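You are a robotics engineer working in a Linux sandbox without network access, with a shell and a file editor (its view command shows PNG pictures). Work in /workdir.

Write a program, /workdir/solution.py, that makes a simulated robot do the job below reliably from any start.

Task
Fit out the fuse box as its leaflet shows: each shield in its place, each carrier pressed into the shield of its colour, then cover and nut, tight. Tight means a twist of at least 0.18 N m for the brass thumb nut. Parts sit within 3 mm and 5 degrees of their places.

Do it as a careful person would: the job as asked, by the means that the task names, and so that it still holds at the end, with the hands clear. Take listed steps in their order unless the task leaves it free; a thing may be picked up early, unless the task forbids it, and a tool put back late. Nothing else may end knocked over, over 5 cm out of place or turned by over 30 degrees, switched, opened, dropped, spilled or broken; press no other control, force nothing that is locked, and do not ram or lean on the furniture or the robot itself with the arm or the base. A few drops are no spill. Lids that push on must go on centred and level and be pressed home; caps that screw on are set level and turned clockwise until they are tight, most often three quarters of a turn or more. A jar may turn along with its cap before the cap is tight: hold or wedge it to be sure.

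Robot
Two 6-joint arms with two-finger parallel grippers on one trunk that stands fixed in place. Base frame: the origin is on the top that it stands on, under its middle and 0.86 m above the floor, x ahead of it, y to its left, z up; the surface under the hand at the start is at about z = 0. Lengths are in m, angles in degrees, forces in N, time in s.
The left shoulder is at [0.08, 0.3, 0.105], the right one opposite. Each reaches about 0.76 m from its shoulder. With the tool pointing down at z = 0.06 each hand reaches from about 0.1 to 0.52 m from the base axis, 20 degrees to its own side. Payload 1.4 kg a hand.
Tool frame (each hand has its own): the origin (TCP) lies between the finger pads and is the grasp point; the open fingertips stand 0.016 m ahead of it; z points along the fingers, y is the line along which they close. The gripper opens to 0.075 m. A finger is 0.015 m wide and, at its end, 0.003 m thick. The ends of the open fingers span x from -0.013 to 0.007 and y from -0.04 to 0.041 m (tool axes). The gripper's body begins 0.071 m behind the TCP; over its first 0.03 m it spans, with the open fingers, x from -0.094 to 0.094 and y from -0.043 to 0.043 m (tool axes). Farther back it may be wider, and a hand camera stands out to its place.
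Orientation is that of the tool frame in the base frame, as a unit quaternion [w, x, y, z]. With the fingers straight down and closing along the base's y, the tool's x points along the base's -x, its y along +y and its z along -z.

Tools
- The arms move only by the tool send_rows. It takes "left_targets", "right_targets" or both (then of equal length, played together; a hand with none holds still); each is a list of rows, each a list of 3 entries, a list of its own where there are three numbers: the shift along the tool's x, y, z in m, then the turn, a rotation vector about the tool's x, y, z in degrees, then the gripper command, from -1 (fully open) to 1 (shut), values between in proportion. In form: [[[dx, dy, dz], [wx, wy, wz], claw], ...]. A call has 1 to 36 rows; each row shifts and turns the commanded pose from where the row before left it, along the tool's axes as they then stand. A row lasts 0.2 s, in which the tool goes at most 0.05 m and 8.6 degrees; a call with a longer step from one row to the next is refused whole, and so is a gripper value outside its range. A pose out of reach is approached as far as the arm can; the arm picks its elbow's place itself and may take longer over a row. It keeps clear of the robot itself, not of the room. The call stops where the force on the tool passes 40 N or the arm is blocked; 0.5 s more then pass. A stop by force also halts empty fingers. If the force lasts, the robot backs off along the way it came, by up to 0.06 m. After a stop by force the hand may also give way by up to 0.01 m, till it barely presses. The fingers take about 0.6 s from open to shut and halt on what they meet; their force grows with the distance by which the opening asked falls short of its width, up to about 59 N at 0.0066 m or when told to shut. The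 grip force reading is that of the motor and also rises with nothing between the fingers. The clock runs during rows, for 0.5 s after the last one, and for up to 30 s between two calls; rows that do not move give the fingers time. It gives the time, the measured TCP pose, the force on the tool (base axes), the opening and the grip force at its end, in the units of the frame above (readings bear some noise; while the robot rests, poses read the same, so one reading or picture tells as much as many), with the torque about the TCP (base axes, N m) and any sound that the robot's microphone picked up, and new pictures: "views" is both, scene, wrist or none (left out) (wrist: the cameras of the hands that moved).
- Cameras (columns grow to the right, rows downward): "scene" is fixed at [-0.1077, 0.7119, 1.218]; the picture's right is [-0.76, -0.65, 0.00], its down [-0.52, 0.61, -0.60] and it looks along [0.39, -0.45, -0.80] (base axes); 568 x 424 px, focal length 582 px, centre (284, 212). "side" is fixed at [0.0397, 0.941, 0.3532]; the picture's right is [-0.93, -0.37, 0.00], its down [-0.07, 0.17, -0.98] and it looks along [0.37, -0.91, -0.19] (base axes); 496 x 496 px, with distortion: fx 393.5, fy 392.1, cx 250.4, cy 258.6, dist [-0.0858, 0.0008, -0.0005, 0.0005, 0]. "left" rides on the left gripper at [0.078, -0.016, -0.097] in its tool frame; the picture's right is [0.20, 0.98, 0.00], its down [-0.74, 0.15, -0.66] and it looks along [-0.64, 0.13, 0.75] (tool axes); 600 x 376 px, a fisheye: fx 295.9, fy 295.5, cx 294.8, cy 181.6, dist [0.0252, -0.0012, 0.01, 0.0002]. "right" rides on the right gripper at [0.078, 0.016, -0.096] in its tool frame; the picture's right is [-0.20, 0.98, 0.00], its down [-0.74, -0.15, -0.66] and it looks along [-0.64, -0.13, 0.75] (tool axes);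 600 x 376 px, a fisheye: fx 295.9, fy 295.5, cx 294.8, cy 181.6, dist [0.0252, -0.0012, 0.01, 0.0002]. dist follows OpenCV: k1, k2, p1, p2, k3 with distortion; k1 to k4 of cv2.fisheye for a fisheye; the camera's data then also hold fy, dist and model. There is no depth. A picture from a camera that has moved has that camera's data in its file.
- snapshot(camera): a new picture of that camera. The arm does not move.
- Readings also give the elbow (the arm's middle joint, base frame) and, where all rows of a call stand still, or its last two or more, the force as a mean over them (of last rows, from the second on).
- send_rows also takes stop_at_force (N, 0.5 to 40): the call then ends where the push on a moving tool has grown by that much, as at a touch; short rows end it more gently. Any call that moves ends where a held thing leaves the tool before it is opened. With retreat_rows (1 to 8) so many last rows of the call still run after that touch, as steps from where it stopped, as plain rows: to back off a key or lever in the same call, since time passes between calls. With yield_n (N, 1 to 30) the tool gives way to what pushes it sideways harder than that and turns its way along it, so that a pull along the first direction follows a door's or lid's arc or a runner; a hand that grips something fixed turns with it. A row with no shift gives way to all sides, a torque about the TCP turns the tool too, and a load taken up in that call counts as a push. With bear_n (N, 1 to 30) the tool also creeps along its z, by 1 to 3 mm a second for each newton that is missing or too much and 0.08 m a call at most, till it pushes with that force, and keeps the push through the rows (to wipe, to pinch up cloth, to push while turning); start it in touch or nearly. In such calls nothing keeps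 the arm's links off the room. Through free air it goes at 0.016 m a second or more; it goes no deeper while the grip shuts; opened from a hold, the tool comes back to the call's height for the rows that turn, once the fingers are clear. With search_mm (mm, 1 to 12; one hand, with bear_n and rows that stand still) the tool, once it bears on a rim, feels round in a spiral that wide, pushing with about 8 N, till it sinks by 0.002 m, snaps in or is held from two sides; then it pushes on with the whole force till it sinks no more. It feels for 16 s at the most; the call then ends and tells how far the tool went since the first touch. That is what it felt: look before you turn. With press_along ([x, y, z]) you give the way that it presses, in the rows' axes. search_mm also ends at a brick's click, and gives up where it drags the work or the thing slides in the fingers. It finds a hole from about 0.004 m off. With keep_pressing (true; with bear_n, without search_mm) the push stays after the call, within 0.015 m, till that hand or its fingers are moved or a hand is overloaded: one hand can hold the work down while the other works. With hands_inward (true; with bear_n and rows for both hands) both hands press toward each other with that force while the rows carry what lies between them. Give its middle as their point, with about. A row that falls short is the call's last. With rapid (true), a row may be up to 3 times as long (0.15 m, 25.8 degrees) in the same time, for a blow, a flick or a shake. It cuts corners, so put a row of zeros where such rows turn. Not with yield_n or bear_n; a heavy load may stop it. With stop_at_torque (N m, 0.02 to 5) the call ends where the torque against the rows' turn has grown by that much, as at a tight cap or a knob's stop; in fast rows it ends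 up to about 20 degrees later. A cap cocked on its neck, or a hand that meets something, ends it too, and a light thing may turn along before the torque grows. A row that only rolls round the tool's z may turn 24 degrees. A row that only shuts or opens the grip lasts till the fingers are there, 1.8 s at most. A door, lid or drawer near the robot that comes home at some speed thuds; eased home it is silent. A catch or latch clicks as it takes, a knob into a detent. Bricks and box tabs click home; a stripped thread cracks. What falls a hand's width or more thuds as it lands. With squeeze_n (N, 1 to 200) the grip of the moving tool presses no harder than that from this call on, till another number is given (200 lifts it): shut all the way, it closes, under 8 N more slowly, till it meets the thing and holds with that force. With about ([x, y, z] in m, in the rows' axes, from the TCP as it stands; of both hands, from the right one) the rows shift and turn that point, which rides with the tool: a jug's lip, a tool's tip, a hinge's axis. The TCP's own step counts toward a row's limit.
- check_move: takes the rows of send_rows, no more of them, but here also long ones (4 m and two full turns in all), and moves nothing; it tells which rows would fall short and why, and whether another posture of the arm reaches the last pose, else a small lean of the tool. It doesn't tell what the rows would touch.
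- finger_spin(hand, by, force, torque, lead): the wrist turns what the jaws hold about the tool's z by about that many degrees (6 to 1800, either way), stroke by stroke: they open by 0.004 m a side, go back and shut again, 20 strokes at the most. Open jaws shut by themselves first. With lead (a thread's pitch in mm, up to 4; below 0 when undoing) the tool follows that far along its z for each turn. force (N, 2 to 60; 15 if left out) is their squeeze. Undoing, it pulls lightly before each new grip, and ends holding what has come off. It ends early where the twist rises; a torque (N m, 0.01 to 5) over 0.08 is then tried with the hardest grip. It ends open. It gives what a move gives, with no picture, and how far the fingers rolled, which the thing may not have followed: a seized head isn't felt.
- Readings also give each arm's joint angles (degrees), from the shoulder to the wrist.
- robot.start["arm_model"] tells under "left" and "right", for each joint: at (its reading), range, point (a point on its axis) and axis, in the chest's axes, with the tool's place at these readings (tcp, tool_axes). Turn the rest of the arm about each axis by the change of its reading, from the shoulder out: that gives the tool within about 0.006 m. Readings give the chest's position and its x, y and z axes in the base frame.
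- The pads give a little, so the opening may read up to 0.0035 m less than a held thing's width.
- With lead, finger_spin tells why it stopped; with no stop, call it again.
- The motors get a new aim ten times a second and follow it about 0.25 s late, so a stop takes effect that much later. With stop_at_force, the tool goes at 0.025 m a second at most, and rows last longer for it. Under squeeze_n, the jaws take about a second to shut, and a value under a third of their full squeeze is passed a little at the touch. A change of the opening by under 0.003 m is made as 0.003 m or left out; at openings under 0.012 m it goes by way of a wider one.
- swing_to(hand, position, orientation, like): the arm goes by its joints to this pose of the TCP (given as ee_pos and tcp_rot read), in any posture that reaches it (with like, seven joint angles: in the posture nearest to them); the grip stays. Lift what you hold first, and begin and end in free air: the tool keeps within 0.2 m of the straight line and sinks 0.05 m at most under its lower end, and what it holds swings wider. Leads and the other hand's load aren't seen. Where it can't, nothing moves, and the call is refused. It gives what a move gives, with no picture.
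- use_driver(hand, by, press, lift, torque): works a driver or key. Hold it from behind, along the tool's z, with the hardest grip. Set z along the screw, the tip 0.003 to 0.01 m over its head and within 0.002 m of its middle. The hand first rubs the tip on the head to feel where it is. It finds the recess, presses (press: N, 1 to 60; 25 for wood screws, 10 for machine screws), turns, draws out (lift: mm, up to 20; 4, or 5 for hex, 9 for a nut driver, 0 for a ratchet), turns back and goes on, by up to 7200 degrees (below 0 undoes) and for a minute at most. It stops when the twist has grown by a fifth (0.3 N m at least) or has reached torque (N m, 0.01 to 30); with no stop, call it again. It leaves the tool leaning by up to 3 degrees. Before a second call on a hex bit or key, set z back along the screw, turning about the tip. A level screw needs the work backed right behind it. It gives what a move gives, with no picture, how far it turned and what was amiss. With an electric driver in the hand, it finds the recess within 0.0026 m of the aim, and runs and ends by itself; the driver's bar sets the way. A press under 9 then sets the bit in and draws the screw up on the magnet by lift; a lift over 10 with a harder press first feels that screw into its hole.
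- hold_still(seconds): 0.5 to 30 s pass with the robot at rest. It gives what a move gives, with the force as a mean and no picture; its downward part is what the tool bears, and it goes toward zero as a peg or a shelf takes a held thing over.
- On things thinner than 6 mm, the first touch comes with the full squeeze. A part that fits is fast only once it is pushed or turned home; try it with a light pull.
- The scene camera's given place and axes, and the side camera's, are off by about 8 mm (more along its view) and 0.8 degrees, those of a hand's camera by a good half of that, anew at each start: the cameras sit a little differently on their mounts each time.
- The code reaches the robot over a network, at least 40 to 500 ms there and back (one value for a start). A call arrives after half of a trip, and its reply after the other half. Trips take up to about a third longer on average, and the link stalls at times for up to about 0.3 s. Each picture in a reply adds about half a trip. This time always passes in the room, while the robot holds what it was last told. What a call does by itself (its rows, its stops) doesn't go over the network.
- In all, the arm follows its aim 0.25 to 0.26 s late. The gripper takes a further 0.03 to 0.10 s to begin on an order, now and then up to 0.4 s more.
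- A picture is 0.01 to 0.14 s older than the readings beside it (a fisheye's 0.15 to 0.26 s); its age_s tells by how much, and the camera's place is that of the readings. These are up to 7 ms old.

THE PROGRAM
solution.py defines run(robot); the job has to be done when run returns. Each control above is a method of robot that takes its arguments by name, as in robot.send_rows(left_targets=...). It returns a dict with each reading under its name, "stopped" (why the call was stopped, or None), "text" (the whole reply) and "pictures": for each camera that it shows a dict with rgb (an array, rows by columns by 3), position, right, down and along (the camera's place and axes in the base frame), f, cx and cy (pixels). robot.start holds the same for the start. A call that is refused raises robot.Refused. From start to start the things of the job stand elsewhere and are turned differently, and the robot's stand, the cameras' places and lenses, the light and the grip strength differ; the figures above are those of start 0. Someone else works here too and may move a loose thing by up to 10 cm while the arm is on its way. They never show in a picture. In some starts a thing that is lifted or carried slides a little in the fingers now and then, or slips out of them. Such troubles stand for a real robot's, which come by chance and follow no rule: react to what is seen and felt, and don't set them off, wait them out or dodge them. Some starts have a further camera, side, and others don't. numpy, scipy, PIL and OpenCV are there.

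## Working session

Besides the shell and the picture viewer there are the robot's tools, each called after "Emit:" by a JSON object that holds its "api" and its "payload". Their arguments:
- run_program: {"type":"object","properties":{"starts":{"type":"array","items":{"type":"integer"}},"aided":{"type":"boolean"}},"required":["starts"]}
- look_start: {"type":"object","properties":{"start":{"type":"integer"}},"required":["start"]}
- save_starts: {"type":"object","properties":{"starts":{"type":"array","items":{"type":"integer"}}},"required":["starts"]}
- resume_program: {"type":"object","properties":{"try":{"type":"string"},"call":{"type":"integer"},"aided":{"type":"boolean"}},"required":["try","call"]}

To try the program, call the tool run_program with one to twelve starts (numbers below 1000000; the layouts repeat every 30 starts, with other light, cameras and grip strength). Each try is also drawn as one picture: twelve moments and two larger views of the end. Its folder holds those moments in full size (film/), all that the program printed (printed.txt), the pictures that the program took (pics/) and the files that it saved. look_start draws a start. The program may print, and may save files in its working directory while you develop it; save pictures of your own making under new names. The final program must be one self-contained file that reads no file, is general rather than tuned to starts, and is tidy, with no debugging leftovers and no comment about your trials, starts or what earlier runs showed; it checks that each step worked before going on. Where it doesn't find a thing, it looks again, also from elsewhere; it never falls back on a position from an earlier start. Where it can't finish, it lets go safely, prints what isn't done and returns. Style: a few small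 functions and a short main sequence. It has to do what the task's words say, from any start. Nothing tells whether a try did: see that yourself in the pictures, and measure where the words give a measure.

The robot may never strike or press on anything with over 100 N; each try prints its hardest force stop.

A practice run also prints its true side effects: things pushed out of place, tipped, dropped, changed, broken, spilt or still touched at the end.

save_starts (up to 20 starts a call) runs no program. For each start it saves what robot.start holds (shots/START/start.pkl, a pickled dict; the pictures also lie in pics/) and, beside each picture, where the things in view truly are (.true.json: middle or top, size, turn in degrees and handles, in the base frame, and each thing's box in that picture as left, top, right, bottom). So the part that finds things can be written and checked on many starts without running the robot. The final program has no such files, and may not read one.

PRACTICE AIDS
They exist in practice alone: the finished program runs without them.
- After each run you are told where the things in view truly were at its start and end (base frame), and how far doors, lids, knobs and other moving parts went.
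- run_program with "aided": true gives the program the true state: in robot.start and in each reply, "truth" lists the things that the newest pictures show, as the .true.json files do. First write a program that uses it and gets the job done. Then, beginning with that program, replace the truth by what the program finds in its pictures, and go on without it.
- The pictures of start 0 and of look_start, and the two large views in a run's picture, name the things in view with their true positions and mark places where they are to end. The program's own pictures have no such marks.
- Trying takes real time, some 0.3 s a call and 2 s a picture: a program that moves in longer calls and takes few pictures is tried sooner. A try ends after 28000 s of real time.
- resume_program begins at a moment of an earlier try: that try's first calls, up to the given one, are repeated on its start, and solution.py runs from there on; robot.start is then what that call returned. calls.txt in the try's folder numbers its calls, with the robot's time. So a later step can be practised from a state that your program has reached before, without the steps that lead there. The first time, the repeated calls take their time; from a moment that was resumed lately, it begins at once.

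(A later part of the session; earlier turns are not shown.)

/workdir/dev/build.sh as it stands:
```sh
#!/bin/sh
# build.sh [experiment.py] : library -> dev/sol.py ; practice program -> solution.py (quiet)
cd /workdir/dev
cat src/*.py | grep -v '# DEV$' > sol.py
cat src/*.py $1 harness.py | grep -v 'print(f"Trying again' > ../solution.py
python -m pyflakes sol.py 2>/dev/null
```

```bash
cd /workdir/dev; cat src/e_survey.py src/f_steps.py
```

```text
# ---------------------------------------------------------------- finding the things

# Where each hand first looks from: x, y, z, yaw, tilt.
LOOKOUTS = {
    "left": [(400, 220, 130, 0, 0), (300, 190, 160, 0, 0), (225, 200, 160, -10, 0), (270, 170, 135, -90, 0),
             (300, 30, 125, -90, 10), (290, 20, 130, -20, 0), (280, 280, 135, -80, 0)],
    "right": [(370, -205, 130, 0, 0), (340, -160, 125, -80, 0), (220, -160, 125, -60, 0), (175, -190, 125, 10, 0),
              (290, -190, 120, 90, 5), (300, -90, 125, 90, 15), (260, 50, 130, 85, 22), (260, 20, 130, 45, 15),
              (270, -200, 130, 10, 0)]}
ARM_DOUBT = np.array([0.7, 1.5, 1.5, 2.5, 2.5, 2.5, 1, 1, 0.3, 0.3, 0.3])
ROUGH = (12, 12, 12, 3, 3, 6)       # how far a thing may lie from its guess, before the calibration
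FINE = (5, 5, 1.5, 0.5, 0.5, 5)     # and after it

Sighting = namedtuple("Sighting", "shape colour fit")


class Thing:
    def __init__(self, shape, colour, pose):
        self.shape, self.colour, self.pose = shape, colour, pose
        self.parts = {}                         # what has been fitted to it, and in which seat
        self.astray, self.tried = False, []     # whether it has been lost, and the tool's poses that failed to take it

    def __str__(self):
        return f"{self.colour} {self.shape.name}".strip()

    def whole(self):
        """Its shape with all its parts."""
        shape = self.shape
        for part, seat in self.parts.items():
            shape = shape.joined(part.shape, seat[:3, 3])
        return shape


def measure(view, shape, guess, doubt, span):
    """A sighting of such a thing near the guess, or None."""
    fit = view.fit(shape, guess, doubt, span, (-4, -2, 0, 2, 4))
    fit = view.fit(shape, fit.pose, doubt)
    if fit.score > 0.45 and fit.count > 0.35 * len(shape.edges) and (shape is not NUT or view.shows_nut(fit.pose)):
        return Sighting(shape, view.colour(shape, fit.pose) if shape in (SHIELD, CARRIER) else "", fit)
    return None


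def sightings(view, kinds, doubt):
    """The things of these shapes and floors in a view; of two that claim the same spot, the better fit stays."""
    found = [seen for shape, floor in kinds for guess in view.candidates(shape, floor)
             if (seen := measure(view, shape, guess, doubt, 18 if shape.large else 5))]
    spots = [view.project(seen.fit.pose, np.array([0, 0, seen.shape.size[2]])) for seen in found]
    return [seen for seen, spot in zip(found, spots) if not any(
        other.fit.score > seen.fit.score and (norm(spot - at) < 12 or seen.shape.large and seen.shape is other.shape)
        for other, at in zip(found, spots))]


def gather(records):
    """Groups the sightings by thing; each record is an arm, its joint angles, the view and a sighting."""
    groups = {}
    for arm, angles, view, seen in sorted(records, key=lambda record: -record[3].fit.score):
        relative = inv(view.pose) @ seen.fit.pose
        pose = arm.camera(angles) @ relative
        near = (thing for thing in groups if thing.shape is seen.shape
                and apart(thing.pose, pose) < (70 if seen.shape.large else 30))
        thing = next(near, Thing(seen.shape, seen.colour, flat(*pose[:2, 3], seen.shape.floors[0], heading(pose))))
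        groups.setdefault(thing, []).append((arm, tuple(angles), relative, seen))
    for thing, group in groups.items():
        colours = [seen.colour for *_, seen in group]
        thing.colour = max(colours, key=lambda colour: colours.count(colour) * (1 if colour == "white" else 2))
    return groups


def calibrate(arms, groups):
    """Solves for the arms' errors and the things' places, given that all things stand upright."""
    terms = []
    for thing, group in groups.items():
        for arm, angles, relative, seen in group:
            ray = np.r_[inv(relative)[:3, 3], 0, 0, 0]
            spread = (inv(2 * seen.fit.firmness + 1e-4 * np.eye(6)) + np.outer(ray, ray) * 0.007 ** 2
                      + np.diag([1.2, 1.2, 1.2, 0.3, 0.3, 0.3]) ** 2)
            terms.append((thing, (arm, angles), relative, inv(np.linalg.cholesky(spread))))

    def misfits(unknowns):
        errors = unknowns[:22].reshape(2, 11)
        arms[0].error, arms[1].error = errors
        for thing, (x, y, yaw) in zip(groups, unknowns[22:].reshape(-1, 3)):
            thing.pose = flat(x, y, thing.shape.floors[0], yaw)
        cameras = {(arm, angles): arm.camera(np.array(angles)) for arm, angles in {term[1] for term in terms}}
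        gaps = [weight @ between(thing.pose, cameras[shot] @ relative) for thing, shot, relative, weight in terms]
        return np.r_[np.ravel([gap / (1 + gap @ gap / 8) ** 0.35 for gap in gaps]), (errors / ARM_DOUBT).ravel()]

    places = np.ravel([[*thing.pose[:2, 3], heading(thing.pose)] for thing in groups])
    misfits(least_squares(misfits, np.r_[arms[0].error, arms[1].error, places], ftol=1e-3, max_nfev=15).x)


def is_wanted(thing, others):
    """Whether the leaflet has room for one more such thing, and none of the others stands in its place."""
    count = max(1, [colour for colour, _ in WAYS].count(thing.colour))
    return sum(str(other) == str(thing) for other in others) < count and not any(
        within(*(inv(other.pose) @ thing.pose)[:2, 3], *other.shape.size[:2]) for other in others)


def survey(arms):
    """Looks the table over with both hands, calibrates them on what they see, and returns the things."""
    shots = []
    for arm in arms:
        for x, y, z, yaw, tilt in LOOKOUTS[arm.side]:
            arm.travel(shift(x, y, z) @ pointing_down(yaw, tilt), exact=False)
            shots.append((arm, arm.shot()))
        arm.find_fingers([shot for taker, shot in shots if taker is arm])
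    groups = gather([(arm, shot[1], view, seen) for arm, shot in shots for view in [arm.look(shot)]
                     for seen in sightings(view, [(shape, shape.floors[0]) for shape in SHAPES], ROUGH)])
    calibrate(arms, groups)
    groups = gather([(arm, shot[1], view, seen) for arm, shot in shots for view in [arm.look(shot)] for thing in groups
                     if norm(thing.pose[:3, 3] - view.pose[:3, 3]) < 320
                     and (seen := measure(view, thing.shape, thing.pose, ROUGH, 6))])
    evidence = {thing: sum(seen.fit.score - 0.47 for *_, seen in group) for thing, group in groups.items()}
    things = []
    for thing in sorted(groups, key=evidence.get, reverse=True):
        if evidence[thing] > 0.25 and is_wanted(thing, things):
            things.append(thing)
        else: note('dropped', thing, thing.pose[:3, 3], '%.2f' % evidence[thing])  # DEV
    calibrate(arms, {thing: groups[thing] for thing in things})
    for thing in things: note('found', thing, thing.pose[:3, 3], '%.0f %.2f' % (heading(thing.pose), evidence[thing]))  # DEV
    return things


# ---------------------------------------------------------------- taking and setting down

Grip = namedtuple("Grip", "depth margin squeeze")
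GRIPS = {SHIELD: Grip(6.5, 7, 25), CARRIER: Grip(15, 7, 50), COVER: Grip(22, 16, 20), NUT: Grip(9, 10.5, 35)}
SLIDES = {shape: [twist((x, 0, z, 0, pitch, 0))
                  for x, z, pitch in product((-4, 0, 4), np.arange(0, grip.depth + 2, 4), (-12, -6, 0, 6, 12))]
          for shape, grip in GRIPS.items()}
HELD = (2, 0.3, 2, 0.2, 1.5, 0.2)   # how far a held thing may lie from its guess
LOOSE = (5, 5, 3, 1.2, 1.2, 5)      # and one that stands loosely on its blades
NEAR = (3, 3, 1.5, 0.7, 0.7, 2)     # and one that was measured before
KNOWN = (0.5, 1, 0.5, 0.3, 0.3, 0.5)    # and one that was measured from nearly the same posture


def facing(arm, shape, pose):
    """The round nut's pose turned as suits the arm; any other thing's as it is."""
    return flat(*pose[:3, 3], {"left": -90, "right": 165}[arm.side]) if shape is NUT else pose


def holding(arm, shape, *places):
    """The tool's pose on such a thing, with the least tilt that reaches all the places; else None."""
    tilts, spare = range(0, 16, 2), 0
    if arm.side == "right" and shape is CARRIER:    # the last way takes the wrist near to its limit
        tilts, spare = range(0, 28, 2), 4
    if arm.side == "right" and shape is NUT:        # it lies near the shoulder, so the hand leans away from that
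        tilts = range(-15, 16, 5)
    depth = GRIPS[shape].depth
    for roll, tilt in product((0, 6, 12) if shape is COVER else [0], tilts):
        grips = [shift(z=shape.size[2] - depth) @ turn(x=roll) @ pointing_down(180 * (arm.side == "right"), tried)
                 @ shift(z=-TIP) for tried in (tilt, tilt - spare)]
        if all(arm.reaches(shift(z=up) @ level(facing(arm, shape, place)) @ grip)
               for place, up, grip in product(places, (0, max(34, depth + 20)), grips)):
            return grips[0]
    return None


def backward(tool):
    """The way up from a thing that keeps both open fingers off it."""
    way = (0, 0, 1) - tool[2, 1] * tool[:3, 1]
    return way / norm(way)


def squared(grasp):
    """A thing's pose in the tool's frame once the fingers have centred and squared it."""
    askew = np.cross(grasp[:3, :3] @ np.round(grasp[1, :3]), (0, 1, 0))
    return shift(grasp[0, 3], 0, grasp[2, 3]) @ turn(*np.degrees(askew)) @ shift(*-grasp[:3, 3]) @ grasp


class Bench:
    """The two arms, what is known of the things, and the handling that all steps share."""

    def __init__(self, robot):
        self.arms = self.left, self.right = Arm(robot, "left"), Arm(robot, "right")
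        self.things, self.spots, self.claimed = [], [], []
        self.base = self.room = None
        self.misses = 0

    def look_round(self):
        self.things = survey(self.arms)
        self.spots = [thing.pose for thing in self.things if thing.shape is SHIELD]
        self.right.wait_at(np.clip(min((spot[1, 3] for spot in self.spots), default=0) - 200, -320, -250))
        self.base = self.claim(BASE)
        self.room = room_boxes(self.things)

    def claim(self, shape, colour=""):
        """Such a thing that no step has had yet, the one nearest to the left shoulder."""
        free = [thing for thing in self.things
                if (thing.shape, thing.colour) == (shape, colour) and thing not in self.claimed]
        if not free:
            free = [Thing(shape, colour, shift(280, 200 if shape in (BASE, COVER) else -150))]
            self.find(free[0])
            self.things += free
        self.claimed.append(min(free, key=lambda thing: apart(thing.pose, shift(*self.left.points[0]))))
        return self.claimed[-1]

    def outlooks(self, near):
        """Yields a view from over that pose, then from each lookout, nearest first, then from beside each."""
        lookouts = sorted(((arm, lookout) for arm in self.arms for lookout in LOOKOUTS[arm.side]),
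                          key=lambda pair: apart(shift(*pair[1][:2]), near))
        arm = self.nearer(near)
        poses = [(arm, flat(*near[:2, 3], 135, -50 if arm is self.left else 10) @ pointing_down())]
        poses += [(arm, shift(x + 30 * k, y, z + 15 * k) @ pointing_down(yaw - 20 * k, tilt))
                  for k in (0, 1) for arm, (x, y, z, yaw, tilt) in lookouts]
        return self.views(poses)

    def nearer(self, pose):
        return self.left if pose[1, 3] > -50 else self.right

    def views(self, poses):
        """Yields a view from each of the arms' poses that there is a way to."""
        for arm, pose in poses:
            arm.opening = arm.opening if arm.load else OPEN
            with suppress(Stuck):
                self.go(arm, pose, exact=False)
                yield self.look(arm)

    def find(self, thing):
        """Looks for a thing that is not where it was."""
        if self.base and thing in self.base.parts:
            thing = self.base
        if thing.shape in (SHIELD, CARRIER):
            return find_astray(self, thing)
        kinds = [(thing.whole(), floor) for floor in thing.shape.floors]
        for view in self.outlooks(thing.pose):
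            found = [seen.fit.pose for seen in sightings(view, kinds, FINE) if self.could_be(thing, seen)]
            note('find', thing, [p[:3, 3] for p in found])  # DEV
            if found:
                thing.pose = level(min(found, key=lambda pose: apart(pose, thing.pose)))
                for part, seat in thing.parts.items():
                    part.pose = thing.pose @ seat
                return
        raise Stuck(f"the {thing} is nowhere to be seen")

    def could_be(self, thing, seen):
        """Whether a sighting is good, and stands on something."""
        pose = seen.fit.pose
        return seen.fit.score > 0.5 and (
            thing.shape is BASE or (pose[2, 3] > 20) == within(*between(self.base.pose, pose)[:2], 122, 66))

    def go(self, arm, pose, exact=True):
        """Parks the other arm, and takes this one to the pose."""
        for other in self.arms:
            if other is not arm:
                other.park()
        arm.travel(pose, exact=exact)

    def others(self, thing):
        return [other for other in self.things if other is not thing and other not in thing.parts]

    def around(self, thing):
        return [(other.shape, other.pose) for other in self.others(thing) if apart(other.pose, thing.pose) < 170]

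    def free_spots(self, thing):
        return [spot for spot in self.spots if all(apart(spot, other.pose) > 45 for other in self.others(thing))]

    def is_crowded(self, pose):
        """Whether the left hand would meet the waiting right one there."""
        return pose[1, 3] < self.right.parking[1, 3] + 175

    def refit(self, view, thing, doubt, span=0):
        """Measures a thing anew where it is expected to stand."""
        view.blockers = self.around(thing)
        guess = level(thing.pose) if slant(thing.pose) < 4 else thing.pose
        fit = view.fit(thing.whole(), guess, doubt, span, (-2, 0, 2))
        note('   ', thing, '%.2f' % fit.score, fit.count, between(thing.pose, fit.pose))  # DEV
        show(view, thing.whole(), fit.pose)  # DEV
        if fit.score > 0.28:
            thing.pose = fit.pose
        elif fit.count > 30 or doubt is not KNOWN:      # what is known and hidden stays as it was
            raise Amiss(f"the {thing} is not where it should be", thing)

    def look(self, arm):
        """A view through the hand's camera; it also tells how a held thing lies in the fingers now."""
        view, thing = arm.look(), arm.load
        if thing:
            thing.pose = arm.pose() @ squared(arm.grasp)
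            view.blockers = self.around(thing)
            fits = [view.fit(thing.shape, thing.pose, HELD, 8)]
            fits += [view.fit(thing.shape, arm.pose() @ slide @ squared(arm.grasp), HELD)
                     for slide in SLIDES[thing.shape]]
            fit = max(fits, key=lambda fit: fit.score + 0.15 * (fit is fits[0]))
            note('    held', thing, '%.2f' % fit.score, 'SLID' * (fit is not fits[0]), between(thing.pose, fit.pose))  # DEV
            show(view, thing.shape, fit.pose)  # DEV
            thing.pose, arm.grasp = fit.pose, inv(arm.pose()) @ fit.pose
            view.blockers = [(thing.shape, thing.pose)]
            view.mask_fingers()
        return view

    def take(self, arm, thing, place):
        """Grips the thing in a way that also reaches the place."""
        grip = holding(arm, thing.shape, thing.pose, place)
        if grip is None:
            raise Stuck(f"the {thing} is out of reach")
        thing.pose = facing(arm, thing.shape, thing.pose)
        self.seize(arm, thing, grip)

    def seize(self, arm, thing, grip):
        """Comes down round the thing, and shuts the fingers with the tool at the grip's pose on it."""
        (depth, margin, squeeze), width = GRIPS[thing.shape], thing.shape.girth(inv(grip))

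        def over(height):
            tool = stance(thing.pose) @ grip
            return shift(*height * backward(tool)) @ tool

        note('take', thing, arm.side, 'tilt %.0f' % slant(over(0) @ pointing_down()), thing.pose[:3, 3])  # DEV
        arm.opening = width + margin
        self.go(arm, over(depth + 18))
        for span, heights in (12, (depth + 12, depth + 7)), (5, (depth + 3, depth / 2, 0)):
            self.refit(self.look(arm), thing, LOOSE if thing.shape is CARRIER else FINE, span)
            for height in heights:
                arm.steer(over(height))
                if (arm.pose() - arm.goal)[2, 3] > 6:
                    arm.rise(25)
                    raise Amiss(f"something is in the way to the {thing}", thing)
        arm.grip(0, squeeze_n=squeeze)
        note('   width %.1f' % arm.width)  # DEV
        if abs(arm.width + 0.6 - width) > 3.5:
            arm.grip(width + margin)
            raise Amiss(f"the fingers did not close well on the {thing}", thing)
        arm.load, arm.grasp, arm.source, arm.snapped = thing, inv(arm.pose()) @ thing.pose, stance(thing.pose), False

    def line_up(self, arm, anchor, seat, rim, doubt=NEAR):
        """Brings the held thing straight over its seat on the anchor, to just above the rim that it has to pass."""
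        above, thing = level(anchor.pose) @ seat @ shift(z=rim + 18) @ inv(arm.grasp), arm.load
        if not arm.reaches(above):
            self.set_down(arm, arm.source)
            raise Amiss(f"the {thing} has slid in the fingers", thing)
        arm.rise(30)
        self.go(arm, above)
        for span, heights in (12, (13, 8)), (5, (4.5, 2)):
            self.refit(self.look(arm), anchor, doubt, span)
            note('   rel', between(anchor.pose @ seat, arm.load.pose), true_rel(arm.load, anchor, seat))  # DEV
            for height in heights:
                self.lower(arm, anchor.pose @ seat, rim + height)

    def lower(self, arm, place, height):
        arm.steer(place @ shift(z=height) @ inv(arm.grasp))

    def height(self, arm, place):
        note('   down', between(place, arm.pose() @ arm.grasp), arm.force, sounds())  # DEV
        return between(place, arm.pose() @ arm.grasp)[2]

    def check_sunk(self, arm, place, height):
        """Raises Amiss unless the held thing has come down to that height over its place."""
        if self.height(arm, place) > height or arm.force[2] > 18:
            raise Amiss(f"the {arm.load} is caught on an edge")

    def settle(self, arm, place, aside, height):
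        """Sets the held thing on the deck; while it rests above that height, on a rib, it is tried to either side."""
        for attempt, side in enumerate((0, 1, -1, 0)):
            tried = place @ shift(*np.multiply(side, aside))
            if attempt:
                arm.rise(9)
                self.lower(arm, tried, 6)
            self.lower(arm, tried, 0)
            arm.press(3)
            if self.height(arm, place) < height:
                break
        self.check_sunk(arm, place, 2.8)
        self.let_go(arm)

    def let_go(self, arm):
        thing, arm.load = arm.load, None
        thing.pose = arm.pose() @ arm.grasp
        arm.grip(thing.shape.girth(arm.grasp) + GRIPS[thing.shape].margin)
        arm.rise(25 + 25 * abs(arm.pose()[2, 1]), backward(arm.pose()))

    def set_down(self, arm, place):
        """Sets the held thing on a bare place."""
        arm.rise(30)
        self.go(arm, shift(z=28) @ place @ inv(arm.grasp))
        self.look(arm)
        for height in (22, 16, 10, 4):
            arm.steer(shift(z=height) @ place @ inv(arm.grasp))
        arm.press(2)
        self.let_go(arm)

    def plug(self, arm, shield):
        """Puts the held carrier's blades into the shield; after two misses they are tried to either side."""
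        seat = shift(x=(0.5, 0.5, 1.5, -0.5)[self.misses % 4] * (1 if arm is self.left else -1))
        self.line_up(arm, shield, seat, 12)
        self.lower(arm, shield.pose @ seat, 3)
        self.misses += 1
        if not arm.snapped:
            self.check_sunk(arm, shield.pose, 7)
        self.misses = 0

    def last_way(self):
        """The last way's shield and its seat."""
        return max(self.base.parts.items(), key=lambda pair: pair[1][0, 3])

    def pass_on(self, thing):
        """The right hand leaves the thing within the left one's reach: a carrier in the last way, else in the tray."""
        arm = self.right
        if thing.shape is CARRIER:
            shield, seat = self.last_way()
            if not arm.load:
                self.take(arm, thing, shield.pose)
            self.plug(arm, shield)
            if thing.colour != shield.colour:       # only the way's own colour meets its clip
                self.lower(arm, shield.pose, SEATED + 2)
            self.let_go(arm)
            if arm.snapped and len(self.base.parts) < 2 * len(WAYS) - 1:
                raise Stuck("a carrier has snapped into the last way, which the others have to pass through")
            shield.pose = self.base.pose @ seat     # back to the left hand's measure of it
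            thing.pose = shield.pose @ shift(z=CLIPPED if thing.colour == shield.colour else SEATED)
            return
        spots = [facing(arm, thing.shape, spot) for spot in self.free_spots(thing) if not self.is_crowded(spot)
                 and all(holding(hand, thing.shape, spot) is not None for hand in self.arms)]
        if not spots:
            raise Stuck(f"there is no free spot to hand the {thing} over")
        spot = min(spots, key=lambda spot: spot[0, 3])
        if not arm.load:
            self.take(arm, thing, spot)
        self.set_down(arm, spot)

    def fetch(self, thing, place):
        """Gets the thing into the left hand."""
        if thing.astray:
            pick_up(self, thing, place)
        if not self.left.load:
            if (self.right.load or self.is_crowded(thing.pose)
                    or holding(self.left, thing.shape, thing.pose, place) is None):
                self.pass_on(thing)
            self.take(self.left, thing, place)

    def persist(self, step, *things):
        """Runs a step till it works, and looks again for whatever goes missing in it."""
        lost, troubles = None, []
        while len(troubles) < 15 and max(map(troubles.count, troubles), default=0) < 7:
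            try:
                if self.left.load and self.left.load.shape in (COVER, NUT):     # these need a fresh look and grip
                    self.set_down(self.left, self.left.source)
                if lost:
                    self.find(lost)
                    lost = None
                return step(self, *things)
            except Amiss as trouble:
                print(f"Trying again: {trouble}.")
                note('AMISS', trouble)  # DEV
                lost = trouble.lost or lost
                troubles.append(str(trouble))
        raise Stuck(f"the {things[0]} would not go into its place")

    def withdraw(self):
        for arm in self.arms:
            try:
                if arm.load:
                    self.set_down(arm, arm.source)
                arm.park()
            except (Amiss, Stuck, arm.robot.Refused) as trouble:
                print(f"While withdrawing: {trouble}.")
```

```bash
cd /workdir/dev; cat src/g_fallen.py src/h_job.py
```

```text
# ---------------------------------------------------------------- a shield or carrier that has gone astray

BARE = {SHIELD: SHIELD, CARRIER: bare_carrier_shape()}
TUMBLES = [turn(z=yaw) @ turn(x=roll) @ turn(y=pitch)
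           for roll, yaws, pitches in ((0, 180, 16), (45, 360, 4), (90, 90, 4))
           for yaw in range(0, yaws, 15) for pitch in np.arange(pitches) * 360 / pitches]
FLIPS = turn(), turn(z=180)

Goal = namedtuple("Goal", "bonus arms tilt leeway place final")
Move = namedtuple("Move", "merit arm pose grip goal")


def tinted(view, colour):
    """Where the view has that colour."""
    red, green, blue = np.moveaxis(view.rgb, 2, 0)
    return np.float32(view.free) * {
        "red": (red > 1.9 * green) & (red > 50),
        "yellow": (green > 2.2 * blue) & (green > 0.68 * red) & (red > 60),
        "blue": (blue > 1.25 * green) & (blue > 25),
        "white": (blue > 0.72 * red) & (red > 0.8 * blue) & (red > 70)}[colour]


def patches(view, tint, shape, base):
    """The places of the patches of the tint, at the height of such a thing that lies there."""
    x, y = view.ground(2)
    along, across, _ = np.moveaxis(apply(inv(base.pose), np.dstack([x, y, 0 * x])), 2, 0)
    places = np.dstack([x, y, 5 + 0.4 * shape.size[2] + DECK * within(along, across + 14, 130, 60)])
    share = sample(tint, view.project(np.eye(4), places))
    excess = cv2.GaussianBlur(share, (0, 0), 4.5) - cv2.GaussianBlur(share, (0, 0), 14)
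    peaks = (excess == cv2.dilate(excess, np.ones((9, 9)))) & (excess > 0.2)
    return places[peaks & within(x - 290, y - 20, 210, 330)]


def rate(views, tints, shape, pose, doubt, spans):
    """Fits the shape to each view in turn, and tells how well its edges and colour agree with them, and its pose."""
    body = shape.body(0.75)
    for span in spans:
        ratings = []
        for view, tint in zip(views, tints):
            fit = view.fit(BARE[shape], pose, [doubt] * 6, span)
            seen = view.in_sight(fit.pose, body)
            share = sample(tint, view.project(fit.pose, body)[None])[0][seen].sum() / max(seen.sum(), 25)
            discord = norm(between(pose @ shape.middle, fit.pose @ shape.middle)) / 12
            ratings.append(fit.score * share * min(1, fit.count / 55) / (1 + discord ** 2))
            pose = fit.pose if fit.score > 0.3 else pose
    return np.mean(ratings), pose


def guesses(view, tint, shape, place):
    """The ratings and poses of such a thing that lies at that place in any way, the likeliest first."""
    poses = view.sweep(BARE[shape], [shift(*place) @ tumble @ inv(shape.middle) for tumble in TUMBLES], 15)[:24]
    return sorted((rate([view], [tint], shape, pose, 8, (0, 0)) for pose in poses), key=lambda pair: -pair[0])


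def gap(boxes, points):
    """How far the points stay out of the boxes; below zero, how deep they are in."""
    return np.maximum(boxes[:, 0] - points[:, None], points[:, None] - boxes[:, 1]).max(2).min()


def leeway(things, points):
    """How far the points stay from the table and from the things."""
    return min(points[:, 2].min(), *(gap(thing.shape.boxes, apply(inv(thing.pose), points)) for thing in things))


def inspect(bench, thing, middle):
    """Looks at a spot from three sides, and tells the best rating of a pose of the thing there, and that pose."""
    arm, shape, edge = bench.nearer(middle), thing.shape, bench.right.parking[1, 3]
    poses = [flat(*middle[:2, 3], 122, yaw) @ shift(x=-35) @ pointing_down() for yaw in (0, -70, 70, -35, 35, -105)]
    for pose in poses:
        pose[:2, 3] = np.clip(pose[:2, 3], (150, edge + 20), (400, 310))
    views = list(islice(bench.views((arm, pose) for pose in poses if (pose @ arm.mount)[1, 3] > edge), 3))
    tints, found = [tinted(view, thing.colour) for view in views], []
    for k, (view, tint) in enumerate(zip(views, tints), 1):
        for place in patches(view, tint, shape, bench.base):
            if apart(shift(*place), middle) < 45:
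                found += [rate(views[k:] + views[:k], tints[k:] + tints[:k], shape, pose, 3, (21, 6, 0))
                          for _, pose in guesses(view, tint, shape, place)[:10]]
    solids = [other for other in bench.others(thing)        # the light cover may have been knocked aside
              if other.shape is not COVER or thing.colour == "white"]
    found = [(rating, pose) for rating, pose in found if leeway(solids, apply(pose, shape.body(0.75))) > -3]
    rating, pose = max(found, key=lambda pair: pair[0], default=(0, middle))
    along, across = between(bench.base.pose, pose @ shape.middle)[:2]
    if thing.colour == "white" and within(along, across + 52, 122, 16):     # the label's print fits almost any pose
        rating -= 0.15
    if shape is SHIELD and slant(pose) > 90:        # its two faces are alike
        pose = pose @ shift(z=shape.size[2]) @ turn(y=180)
    note('inspect', thing, middle[:3, 3], '-> %.2f' % rating, (pose @ shift(z=shape.size[2] / 2))[:3, 3], 'slant %.0f' % slant(pose), true_of(thing, pose))  # DEV
    for view in views: show(view, BARE[shape], view.fit(BARE[shape], pose, [3] * 6, 6).pose)  # DEV
    return rating, pose


def find_astray(bench, thing):
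    """Finds a shield or carrier however it lies. The longer the search lasts, the poorer a match will do."""
    shape, best = thing.shape, (0, None)
    known = [other.pose @ other.shape.middle for other in bench.others(thing) if other.colour == thing.colour]
    for count, view in enumerate(bench.outlooks(thing.pose)):
        tint = tinted(view, thing.colour)
        found = [guesses(view, tint, shape, place)[0] for place in patches(view, tint, shape, bench.base)]
        note('find', thing, ['%.2f %s' % (r, (p @ shape.middle)[:3, 3]) for r, p in found if r > 0.3])  # DEV
        for middle in best_first((rating - apart(pose, thing.pose) / 500, pose @ shape.middle)
                                 for rating, pose in found if rating > 0.35):
            if best[0] < 0.42 and all(norm((middle - place)[:3, 3]) > 17 for place in known):
                known.append(middle)
                best = max(best, inspect(bench, thing, middle), key=lambda pair: pair[0])
        if best[0] > max(0.25, 0.42 - 0.02 * count):
            thing.pose, thing.astray = best[1], True
            return
    raise Stuck(f"the {thing} is nowhere to be seen")


def room_boxes(things):
    """What the palm keeps out of: the trays, the racks, and whatever stands beyond them."""
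    (x, y), (rack_x, rack_y) = (np.mean([thing.pose[:2, 3] for thing in things if thing.shape is shape], 0)
                                for shape in (SHIELD, CARRIER))
    return np.array([[(0, -500, -50), (700, 500, 10)], [(x + 175, -500, 0), (700, 500, 100)],
                     [(rack_x - 170, rack_y - 70, 0), (rack_x + 130, rack_y + 70, 28)],
                     [(0, -700, 0), (700, y - 300, 200)]])


def merit(bench, thing, tool, opening):
    """How good a pose of the open hand is: clear of everything, but little tilted, and not tried in vain before."""
    fingers = np.linspace(FINGER[[0, 1, 2, 3]], FINGER[[7, 6, 8, 8]], 9).reshape(-1, 3) + (0, opening / 2, 0)
    fingers, palm = apply(tool, np.vstack([fingers, fingers * (1, -1, 1)])), apply(tool, PALM)
    others = bench.others(thing)
    return (min(3, leeway(others, fingers), leeway(others, palm) - 8, gap(bench.room, palm) - 6)
            - (slant(tool @ pointing_down()) / 70) ** 2 - 8 * sum(norm(between(tool, old)) < 25 for old in thing.tried))


def can_work(bench, arm, tool):
    """Whether the hand gets to that pose from above, with some tilt to spare."""
    return (not (arm is bench.left and bench.is_crowded(tool))
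            and arm.reaches(*(shift(z=up) @ tool @ turn(y=spare) for up in (0, 35) for spare in (-4, 4)))
            and any(arm.reaches(arm.raised(tool, lean, CLEAR + 25)) for lean in LEANS))


def best_move(bench, thing, lying, goals):
    """The best way to take the thing, if it lies so, to one of the goals."""
    shape, moves = thing.shape, []
    beyond = shape.middle[2, 3] - shape.size[2] + GRIPS[shape].depth
    for arm, flip, across, pitch in product(bench.arms, FLIPS, (0, 90), range(0, 360, 6)):
        grip = shape.middle @ turn(z=across + 180 * (arm is bench.right)) @ turn(y=pitch) @ shift(z=beyond - TIP)
        pose, opening = lying @ flip, shape.girth(inv(grip)) + GRIPS[shape].margin
        near = [goal for goal in goals if arm in goal.arms and not (across and goal.final)
                and slant(goal.place @ grip @ pointing_down(0, -goal.tilt)) < goal.leeway]
        if near and slant(pose @ grip @ pointing_down()) < 60 and arm.reaches(pose @ grip):
            first = merit(bench, thing, pose @ grip, opening)
            moves += [Move(first + merit(bench, thing, goal.place @ grip, opening) + goal.bonus, arm, pose, grip, goal)
                      for goal in near if first > -45]
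    return next((move for move in sorted(moves, key=lambda move: -move.merit)
                 if all(can_work(bench, move.arm, pose @ move.grip) for pose in (move.goal.place, move.pose))), None)


def goals_for(bench, thing, seat):
    """The ways that the thing can go into, and the poses in the shield tray that lead on to them or tip it over."""
    shape = thing.shape
    ways = [Goal(4, [bench.left], 9, 11, level(seat), True)]
    rests = [level(spot) for spot in bench.free_spots(thing)]
    if shape is CARRIER:
        ways.append(Goal(4, [bench.right], 32, 34, level(bench.last_way()[0].pose), True))
        ways = [way._replace(place=way.place @ shift(z=SEATED + 2)) for way in ways]
        x, y = np.mean([spot[:2, 3] for spot in bench.spots], 0)
        rests = [flat(x + dx, y - 10, 0, yaw) for dx, yaw in product((-30, 30), (-60, -45, -30, 135, 150, 165))]
    goals = list(ways)
    for rest in rests:
        poses = [rest @ tip @ turn(y=90 * (shape is CARRIER)) @ inv(shape.middle)
                 for tip in (turn(), turn(y=40), turn(y=-40), turn(x=50), turn(x=-50))]
        poses = [shift(z=TRAY - apply(pose, shape.body(1))[:, 2].min()) @ pose for pose in poses]
        onward = best_move(bench, thing, poses[0], ways)
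        bonus = 9 * np.tanh((onward.merit - 10) / 9) if onward else -9
        goals += [Goal(bonus + 2 * (pose is poses[0]), bench.arms, 0, 45, pose @ flip, False)
                  for pose in poses for flip in FLIPS]
    return goals


def pick_up(bench, thing, seat):
    """Gets the thing into a hand that can set it in its seat or, a carrier, in the last way; by stages if need be."""
    goals = goals_for(bench, thing, seat)
    while move := best_move(bench, thing, stance(thing.pose), goals):
        note('move', thing, '%.1f' % move.merit, move.arm.side, 'tilts %.0f %.0f' % (slant(move.pose @ move.grip @ pointing_down()), slant(move.goal.place @ move.grip @ pointing_down())), 'girth', thing.shape.girth(inv(move.grip)), 'to', move.goal.place[:3, 3], 'slant %.0f' % slant(move.goal.place), 'final' * move.goal.final)  # DEV
        if move.pose[:3, 1] @ thing.pose[:3, 1] < 0:
            thing.pose = thing.pose @ turn(z=180)
        thing.tried.append(move.pose @ move.grip)
        bench.seize(move.arm, thing, move.grip)
        thing.tried, thing.astray = thing.tried[:-1] + [move.goal.place @ move.grip] * (not move.goal.final), False
        if move.goal.final:
            return
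        bench.set_down(move.arm, move.goal.place)
        find_astray(bench, thing)
        goals = [goal for goal in goals if goal.final or goal.bonus > move.goal.bonus + 1]
    raise Amiss(f"the {thing} lies where no hand can take it on from", thing)


# ---------------------------------------------------------------- the steps of the leaflet

NUT_SEAT = shift(z=COVER.size[2])
NUT_WIDTH = 25
STUD = 7.5      # how far the stud stands out of the cover
PITCH = 1       # of the stud's thread


def is_at(thing, place, height):
    return apart(thing.pose, place) < 4.5 and between(place, thing.pose)[2] < height


def check_seated(bench, thing, seat, most):
    """Looks whether a thing that was just let go sits level in its seat on the base."""
    view = bench.look(bench.left)
    bench.refit(view, thing, (3, 3, 3, 3, 3, 3), 8)
    bench.refit(view, bench.base, KNOWN)
    offset = inv(bench.base.pose @ seat) @ thing.pose
    note('PLACED', thing, between(np.eye(4), offset), true_rel(thing, bench.base, seat))  # DEV
    if slant(offset) > 3.5 or not is_at(thing, bench.base.pose @ seat, most):
        raise Amiss(f"the {thing} does not sit in its place")
    bench.base.parts[thing] = seat


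def fit_shield(bench, shield, x):
    arm, base = bench.left, bench.base
    bench.fetch(shield, base.pose @ shift(x=x))
    bench.line_up(arm, base, shift(x=x + 0.8), 4)
    bench.settle(arm, base.pose @ shift(x=x + 0.8), (2, 0), 0.7)
    check_seated(bench, shield, shift(x=x), 3)


def push_home(arm):
    """Pushes straight down, slowly and firmly."""
    arm.slide(*[(0, 0, -down) for down in np.arange(2, 36, 1.5)], stop_at_force=27)


def press_top(bench, carrier, shield):
    """A carrier that jammed in the grip is free to right itself under the shut fingertips."""
    arm = bench.left
    above = shift(z=GRIPS[CARRIER].depth) @ level(shield.pose) @ holding(arm, CARRIER, shield.pose)
    arm.steer(shift(z=12) @ above)
    arm.grip(0)
    arm.steer(shift(z=5) @ above)
    push_home(arm)
    note('   pressed', between(shield.pose, arm.pose() @ shift(z=TIP + CARRIER.size[2]) @ pointing_down()), arm.force, arm.snapped)  # DEV
    arm.rise(25)
    arm.grip(OPEN)
    if not arm.snapped:
        bench.refit(bench.look(arm), carrier, (1, 1, 4, 1, 1, 1), 10)
        if not is_at(carrier, shield.pose, SEATED + 3):
            raise Amiss(f"the {carrier} is not home")


def fit_carrier(bench, carrier, shield):
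    arm = bench.left
    bench.fetch(carrier, shield.pose)
    if not is_at(carrier, shield.pose, 7):          # one that is in its clip would lift the base if pulled
        bench.plug(arm, shield)
    push_home(arm)
    note('   pushed', between(shield.pose, arm.pose() @ arm.grasp), arm.force, arm.snapped)  # DEV
    bench.let_go(arm)
    carrier.pose = shield.pose @ shift(z=SEATED)
    if not arm.snapped:
        press_top(bench, carrier, shield)
    note('PLACED', carrier, between(shield.pose, carrier.pose))  # DEV
    bench.base.parts[carrier] = bench.base.parts[shield] @ shift(z=SEATED)


def fit_cover(bench, cover):
    arm, base, seat = bench.left, bench.base, np.eye(4)
    arm.opening = OPEN                              # the cover will hide most of the base, so that is measured first
    bench.go(arm, level(base.pose) @ shift(z=82) @ pointing_down())
    bench.refit(bench.look(arm), base, NEAR, 12)
    bench.fetch(cover, base.pose)
    bench.line_up(arm, base, seat, 38, KNOWN)
    place = base.pose @ shift(y=-0.4)
    for height in (34, 28, 23, 19, 15, 12, 6):
        bench.lower(arm, place, height)
        bench.check_sunk(arm, place, height + 4)
    bench.settle(arm, place, (0, -1), 2)
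    check_seated(bench, cover, seat, 2.5)


def thread_takes(arm):
    """Turns the nut where it rests, and tells whether it then withstands a light pull."""
    rest = arm.pose() @ arm.grasp
    arm.follow([rest @ flat(0, 0, -0.5, -yaw) @ inv(arm.grasp) for yaw in range(5, 41, 5)])
    arm.slide((0, 0, 3), (0, 0, 6.5))
    note('   pull', between(rest, arm.pose() @ arm.grasp), arm.force)  # DEV
    return arm.force[2] < -4.5


def start_nut(bench, nut):
    """Sets the nut on the stud and starts it on the thread."""
    arm, base = bench.left, bench.base
    bench.fetch(nut, base.pose @ NUT_SEAT)
    if is_at(nut, base.pose @ NUT_SEAT, STUD + 3):      # one that is on the thread would lift the base if pulled
        seat = level(nut.pose) @ shift(z=-STUD)
    else:
        bench.line_up(arm, base, NUT_SEAT, STUD)
        seat = level(base.pose) @ NUT_SEAT
    eye = between(seat, arm.camera(arm.angles))[:3]
    for aside in (0, 0, 2, -2):
        for height in (2, 1.5, -1):
            bench.lower(arm, seat @ shift(x=aside), STUD + height)
        arm.press(3)
        arm.renew_command()
        error = bench.height(arm, seat) - STUD
        if thread_takes(arm):
            arm.slide((0, 0, -3), (0, 0, -5.5))
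            arm.load, base.parts[nut] = None, NUT_SEAT @ shift(z=STUD - 1.5)
            return
        seat = seat @ shift(*error * eye / eye[2])      # the touch tells the distance that a picture tells poorly
        arm.renew_command()
    raise Amiss("the thread has not taken the nut")


class Wrench:
    """Turns the nut with the left wrist. As the readings' error depends on the yaw, so does the nut's place."""

    def __init__(self, bench, nut):
        self.bench, self.nut, self.arm = bench, nut, bench.left
        self.seat = level(bench.base.pose) @ NUT_SEAT
        self.height = between(NUT_SEAT, bench.base.parts[nut])[2]
        self.arm.grip(NUT_WIDTH + GRIPS[NUT].margin)
        self.yaws, self.places = np.linspace(-45, 135, 4), np.zeros((4, 2))
        if apart(self.arm.pose(), self.seat) > 12:
            bench.go(self.arm, shift(z=15) @ self.tool(0))
        last = next((yaw for yaw in (-45, -30, -15) if self.arm.clears(self.arc(yaw - 8, 20))), 0)
        first = next((yaw for yaw in (135, 105, 75) if self.arm.clears(self.arc(yaw + 8, 20))), 45)
        self.yaws = np.linspace(last, first, 4)
        for k, yaw in enumerate(self.yaws):
            self.places[k:] += self.drift(yaw, 3, 8 if k else 15)
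        note('   strokes', self.yaws, self.places.ravel())  # DEV

    def tool(self, yaw):
        x, y = (np.interp(yaw, self.yaws, values) for values in self.places.T)
        return self.seat @ flat(x, y, self.height / 2 + 5, yaw) @ pointing_down() @ shift(z=-TIP)

    def yaw(self):
        return heading(inv(self.seat) @ self.arm.pose() @ pointing_down())

    def arc(self, last, step, sink=0):
        shares = np.linspace(0, 1, int(np.clip(abs(self.yaw() - last) / step, 0, 35)) + 2)[1:]
        return [shift(z=-sink * share) @ self.tool(self.yaw() + share * (last - self.yaw())) for share in shares]

    def drift(self, yaw, doubt, span):
        """Turns the open hand to that yaw, and tells how far the nut shows from its place there."""
        self.arm.follow(self.arc(yaw, 20), rapid=True)
        self.arm.steer(self.arm.goal)
        self.nut.pose = expected = self.tool(yaw) @ shift(z=TIP + 5 - self.height / 2) @ pointing_down()
        self.bench.refit(self.bench.look(self.arm), self.nut, (doubt, doubt, 0.1, 0.3, 0.3, 1), span)
        return (inv(self.seat) @ (self.nut.pose - expected))[:2, 3]

    def stroke(self, torque):
        """Gives the nut one turn of the wrist, and tells whether it resisted with that torque."""
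        arm, opening = self.arm, NUT_WIDTH + GRIPS[NUT].margin
        drift = self.drift(self.yaws[-1], 1.5, 6)
        self.places += drift
        if norm(drift) > 0.7:
            arm.steer(self.tool(self.yaws[-1]))
        arm.grip(0, squeeze_n=200)
        if abs(arm.width - NUT_WIDTH) > 3.5:
            arm.grip(opening)
            raise Amiss("the fingers did not close well on the nut", self.nut)
        reply = arm.follow(self.arc(self.yaws[0], 5, 2.5), stop_at_torque=torque)
        self.height = max(0, self.height - PITCH * (self.yaws[-1] - self.yaw()) / 360)
        self.bench.base.parts[self.nut] = NUT_SEAT @ shift(z=self.height)
        note('   stroke %.1f %.2f' % (self.height, torque), drift, bool(reply["stopped"]), reply["left_moment"], arm.force, '%.0f' % self.yaw(), reply.get("heard"), true_rel(self.nut, self.bench.base, NUT_SEAT))  # DEV
        arm.grip(opening)
        if reply["stopped"]:
            arm.renew_command()
        return "torque" in (reply["stopped"] or "")


def fit_nut(bench, nut):
    """The nut is tight once it is down on the cover and has stopped two strokes running."""
    if nut not in bench.base.parts:
        start_nut(bench, nut)
    wrench, stops, torque = Wrench(bench, nut), 0, 0.32
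    for _ in range(int(3400 / np.ptp(wrench.yaws))):
        stops = stops + 1 if wrench.stroke(torque) else 0
        if stops >= 2 and wrench.height < 2:
            bench.left.rise(30)
            return
        if wrench.height == 0:                      # N m; a weak grip may slip before the higher torques
            torque = max(0.22, torque - 0.025)
    raise Amiss("the nut is not tight")


def run(robot):
    bench = Bench(robot)
    to_do = [f"{part} {way}" for part in ("shield", "carrier") for way in range(1, 7)] + ["cover", "nut"]
    try:
        bench.look_round()
        save_state('survey', bench)  # DEV
        shields = []
        for way, (colour, x) in enumerate(WAYS, 1):
            shields.append(bench.claim(SHIELD, colour))
            bench.persist(fit_shield, shields[-1], x)
            to_do.remove(f"shield {way}")
        save_state('shields', bench)  # DEV
        for way in (3, 2, 1, 5, 4, 6):      # no carrier on the camera's side of the next one, where that can be helped
            bench.persist(fit_carrier, bench.claim(CARRIER, WAYS[way - 1][0]), shields[way - 1])
            to_do.remove(f"carrier {way}")
        save_state('carriers', bench)  # DEV
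        for name, shape, step in ("cover", COVER, fit_cover), ("nut", NUT, fit_nut):
            bench.persist(step, bench.claim(shape))
            to_do.remove(name)
            save_state(name, bench)  # DEV
    except (Amiss, Stuck, robot.Refused) as trouble:
        print(f"Stopped: {trouble}.")
    bench.withdraw()
    print("Not done: " + ", ".join(to_do) + "." if to_do else "The fuse box is fitted out.")
```

```bash
cd /workdir/dev; ./build.sh; python -m py_compile sol.py ../solution.py && echo ok; cat harness.py; awk 'length>120' sol.py | head
```

```text
ok

# practice only: records every call of the robot
import pickle as _pickle, time as _time, traceback as _tb, io as _io, os as _os
np.set_printoptions(precision=1,suppress=True,linewidth=200)
class Recorder:
    def __init__(s,robot):
        s._r=robot;s.start=robot.start;s.Refused=robot.Refused;s.log=[('start',{},robot.start)];s.truth={}
    def __getattr__(s,name):
        f=getattr(s._r,name)
        def call(**k):
            r=f(**k);s.log.append((name,k,r));return r
        return call
    def save(s):
        out=[]
        for name,k,r in s.log:
            r=dict(r)
            if name!='start': r['pictures']={c:{a:b for a,b in p.items() if a!='rgb'} for c,p in r.get('pictures',{}).items()}
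            out.append((name,k,r))
        _pickle.dump(out,open('log.pkl','wb'))
def save_state(name,obj):
    class P(_pickle.Pickler):
        def persistent_id(s,o):
            if isinstance(o,Shape): return NAMES.get(o)
            if isinstance(o,Recorder): return 'robot'
            if isinstance(o,type) and o.__name__ in globals() and globals()[o.__name__] is o and o.__module__==Shape.__module__: return 'class '+o.__name__
    P(open(name+'.state','wb')).dump(obj);note('state',name,'after call',len(REC.log)-1)
def load_state(path,robot):
    class U(_pickle.Unpickler):
        def persistent_load(s,k):
            return robot if k=='robot' else globals()[k[6:]] if k.startswith('class ') else {n:S for S,n in NAMES.items()}[k]
    return U(open('/workdir/runs/'+path+'.state','rb')).load()
def note(*a):
    with open('notes.txt','a') as f: print('[%d]'%(len(REC.log)-1),*a,file=f)
_main=run
def run(robot):
    global REC
    REC=rec=Recorder(robot);t=_time.time()
    try: _main(rec)
    except Exception: _tb.print_exc()
    finally: rec.save();print('calls',len(rec.log),'cpu',round(_time.process_time()),'real',round(_time.time()-t))
def show(view,S,T):
    if not hasattr(view,'dev'):
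        view.dev=cv2.resize((255*(view.rgb.clip(0,255)/255.)**0.7).astype(np.uint8),None,fx=2,fy=2,interpolation=cv2.INTER_CUBIC)[...,::-1].copy();view.n=len(REC.log)-1
    for u in (view.outline(S,T)[1]+0.5)*2-0.5: cv2.circle(view.dev,tuple(np.rint(u*16).astype(int)),13,(0,255,0),-1,cv2.LINE_AA,4)
    cv2.imwrite('v%03d.jpg'%view.n,view.dev)
def true_rel(thing,anchor,seat):
    for n,k,r in REC.log[::-1]:
        t=[t for t in r.get('truth',[]) if t['name'].endswith('base')]
        if t: base=flat(t[0]['centre'][0]*1000,t[0]['centre'][1]*1000,36,t[0]['yaw'])@shift(y=13.4);break
    else: return ''
    if anchor.shape is SHIELD: seat=shift(x=min((x for _,x in WAYS),key=lambda x:apart(base@shift(x=x),anchor.pose)))
    r=[r for n,k,r in REC.log if r.get('truth')][-1]
    c=[np.r_[between(base@seat,flat(t['centre'][0]*1000,t['centre'][1]*1000,t['foot_top_z'][0]*1000,t.get('yaw',0)))[[0,1,2,5]],t['tilt']] for t in r['truth'] if t['name'].endswith(NAMES[thing.shape]) and t['name'].startswith(thing.colour)]
    return 'TRUE %s'%min(c,key=lambda v:norm(v[:2])) if c else 'TRUE unseen'
SKIP={'stopped','text','time','pictures','truth','arm_model','chest position','chest axes'}
def sounds():
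    r=REC.log[-1][2]
    return [k+': '+str(v) for k,v in r.items() if k not in SKIP and not k.startswith(('left_','right_')) and 'joints allow' not in k]
def true_of(thing,pose):
    for n,k,r in REC.log[::-1][:8]:
        c=[(norm(1000*np.array(t['centre'][:2])-pose[:2,3]),np.round(1000*np.array(t['centre'])),t['tilt']) for t in r.get('truth',[]) if t['name'].endswith(thing.shape.name) and t['name'].startswith(thing.colour)]
        if c: return 'TRUE %s tilt %s'%min(c,key=lambda v:v[0])[1:]
    return ''
```

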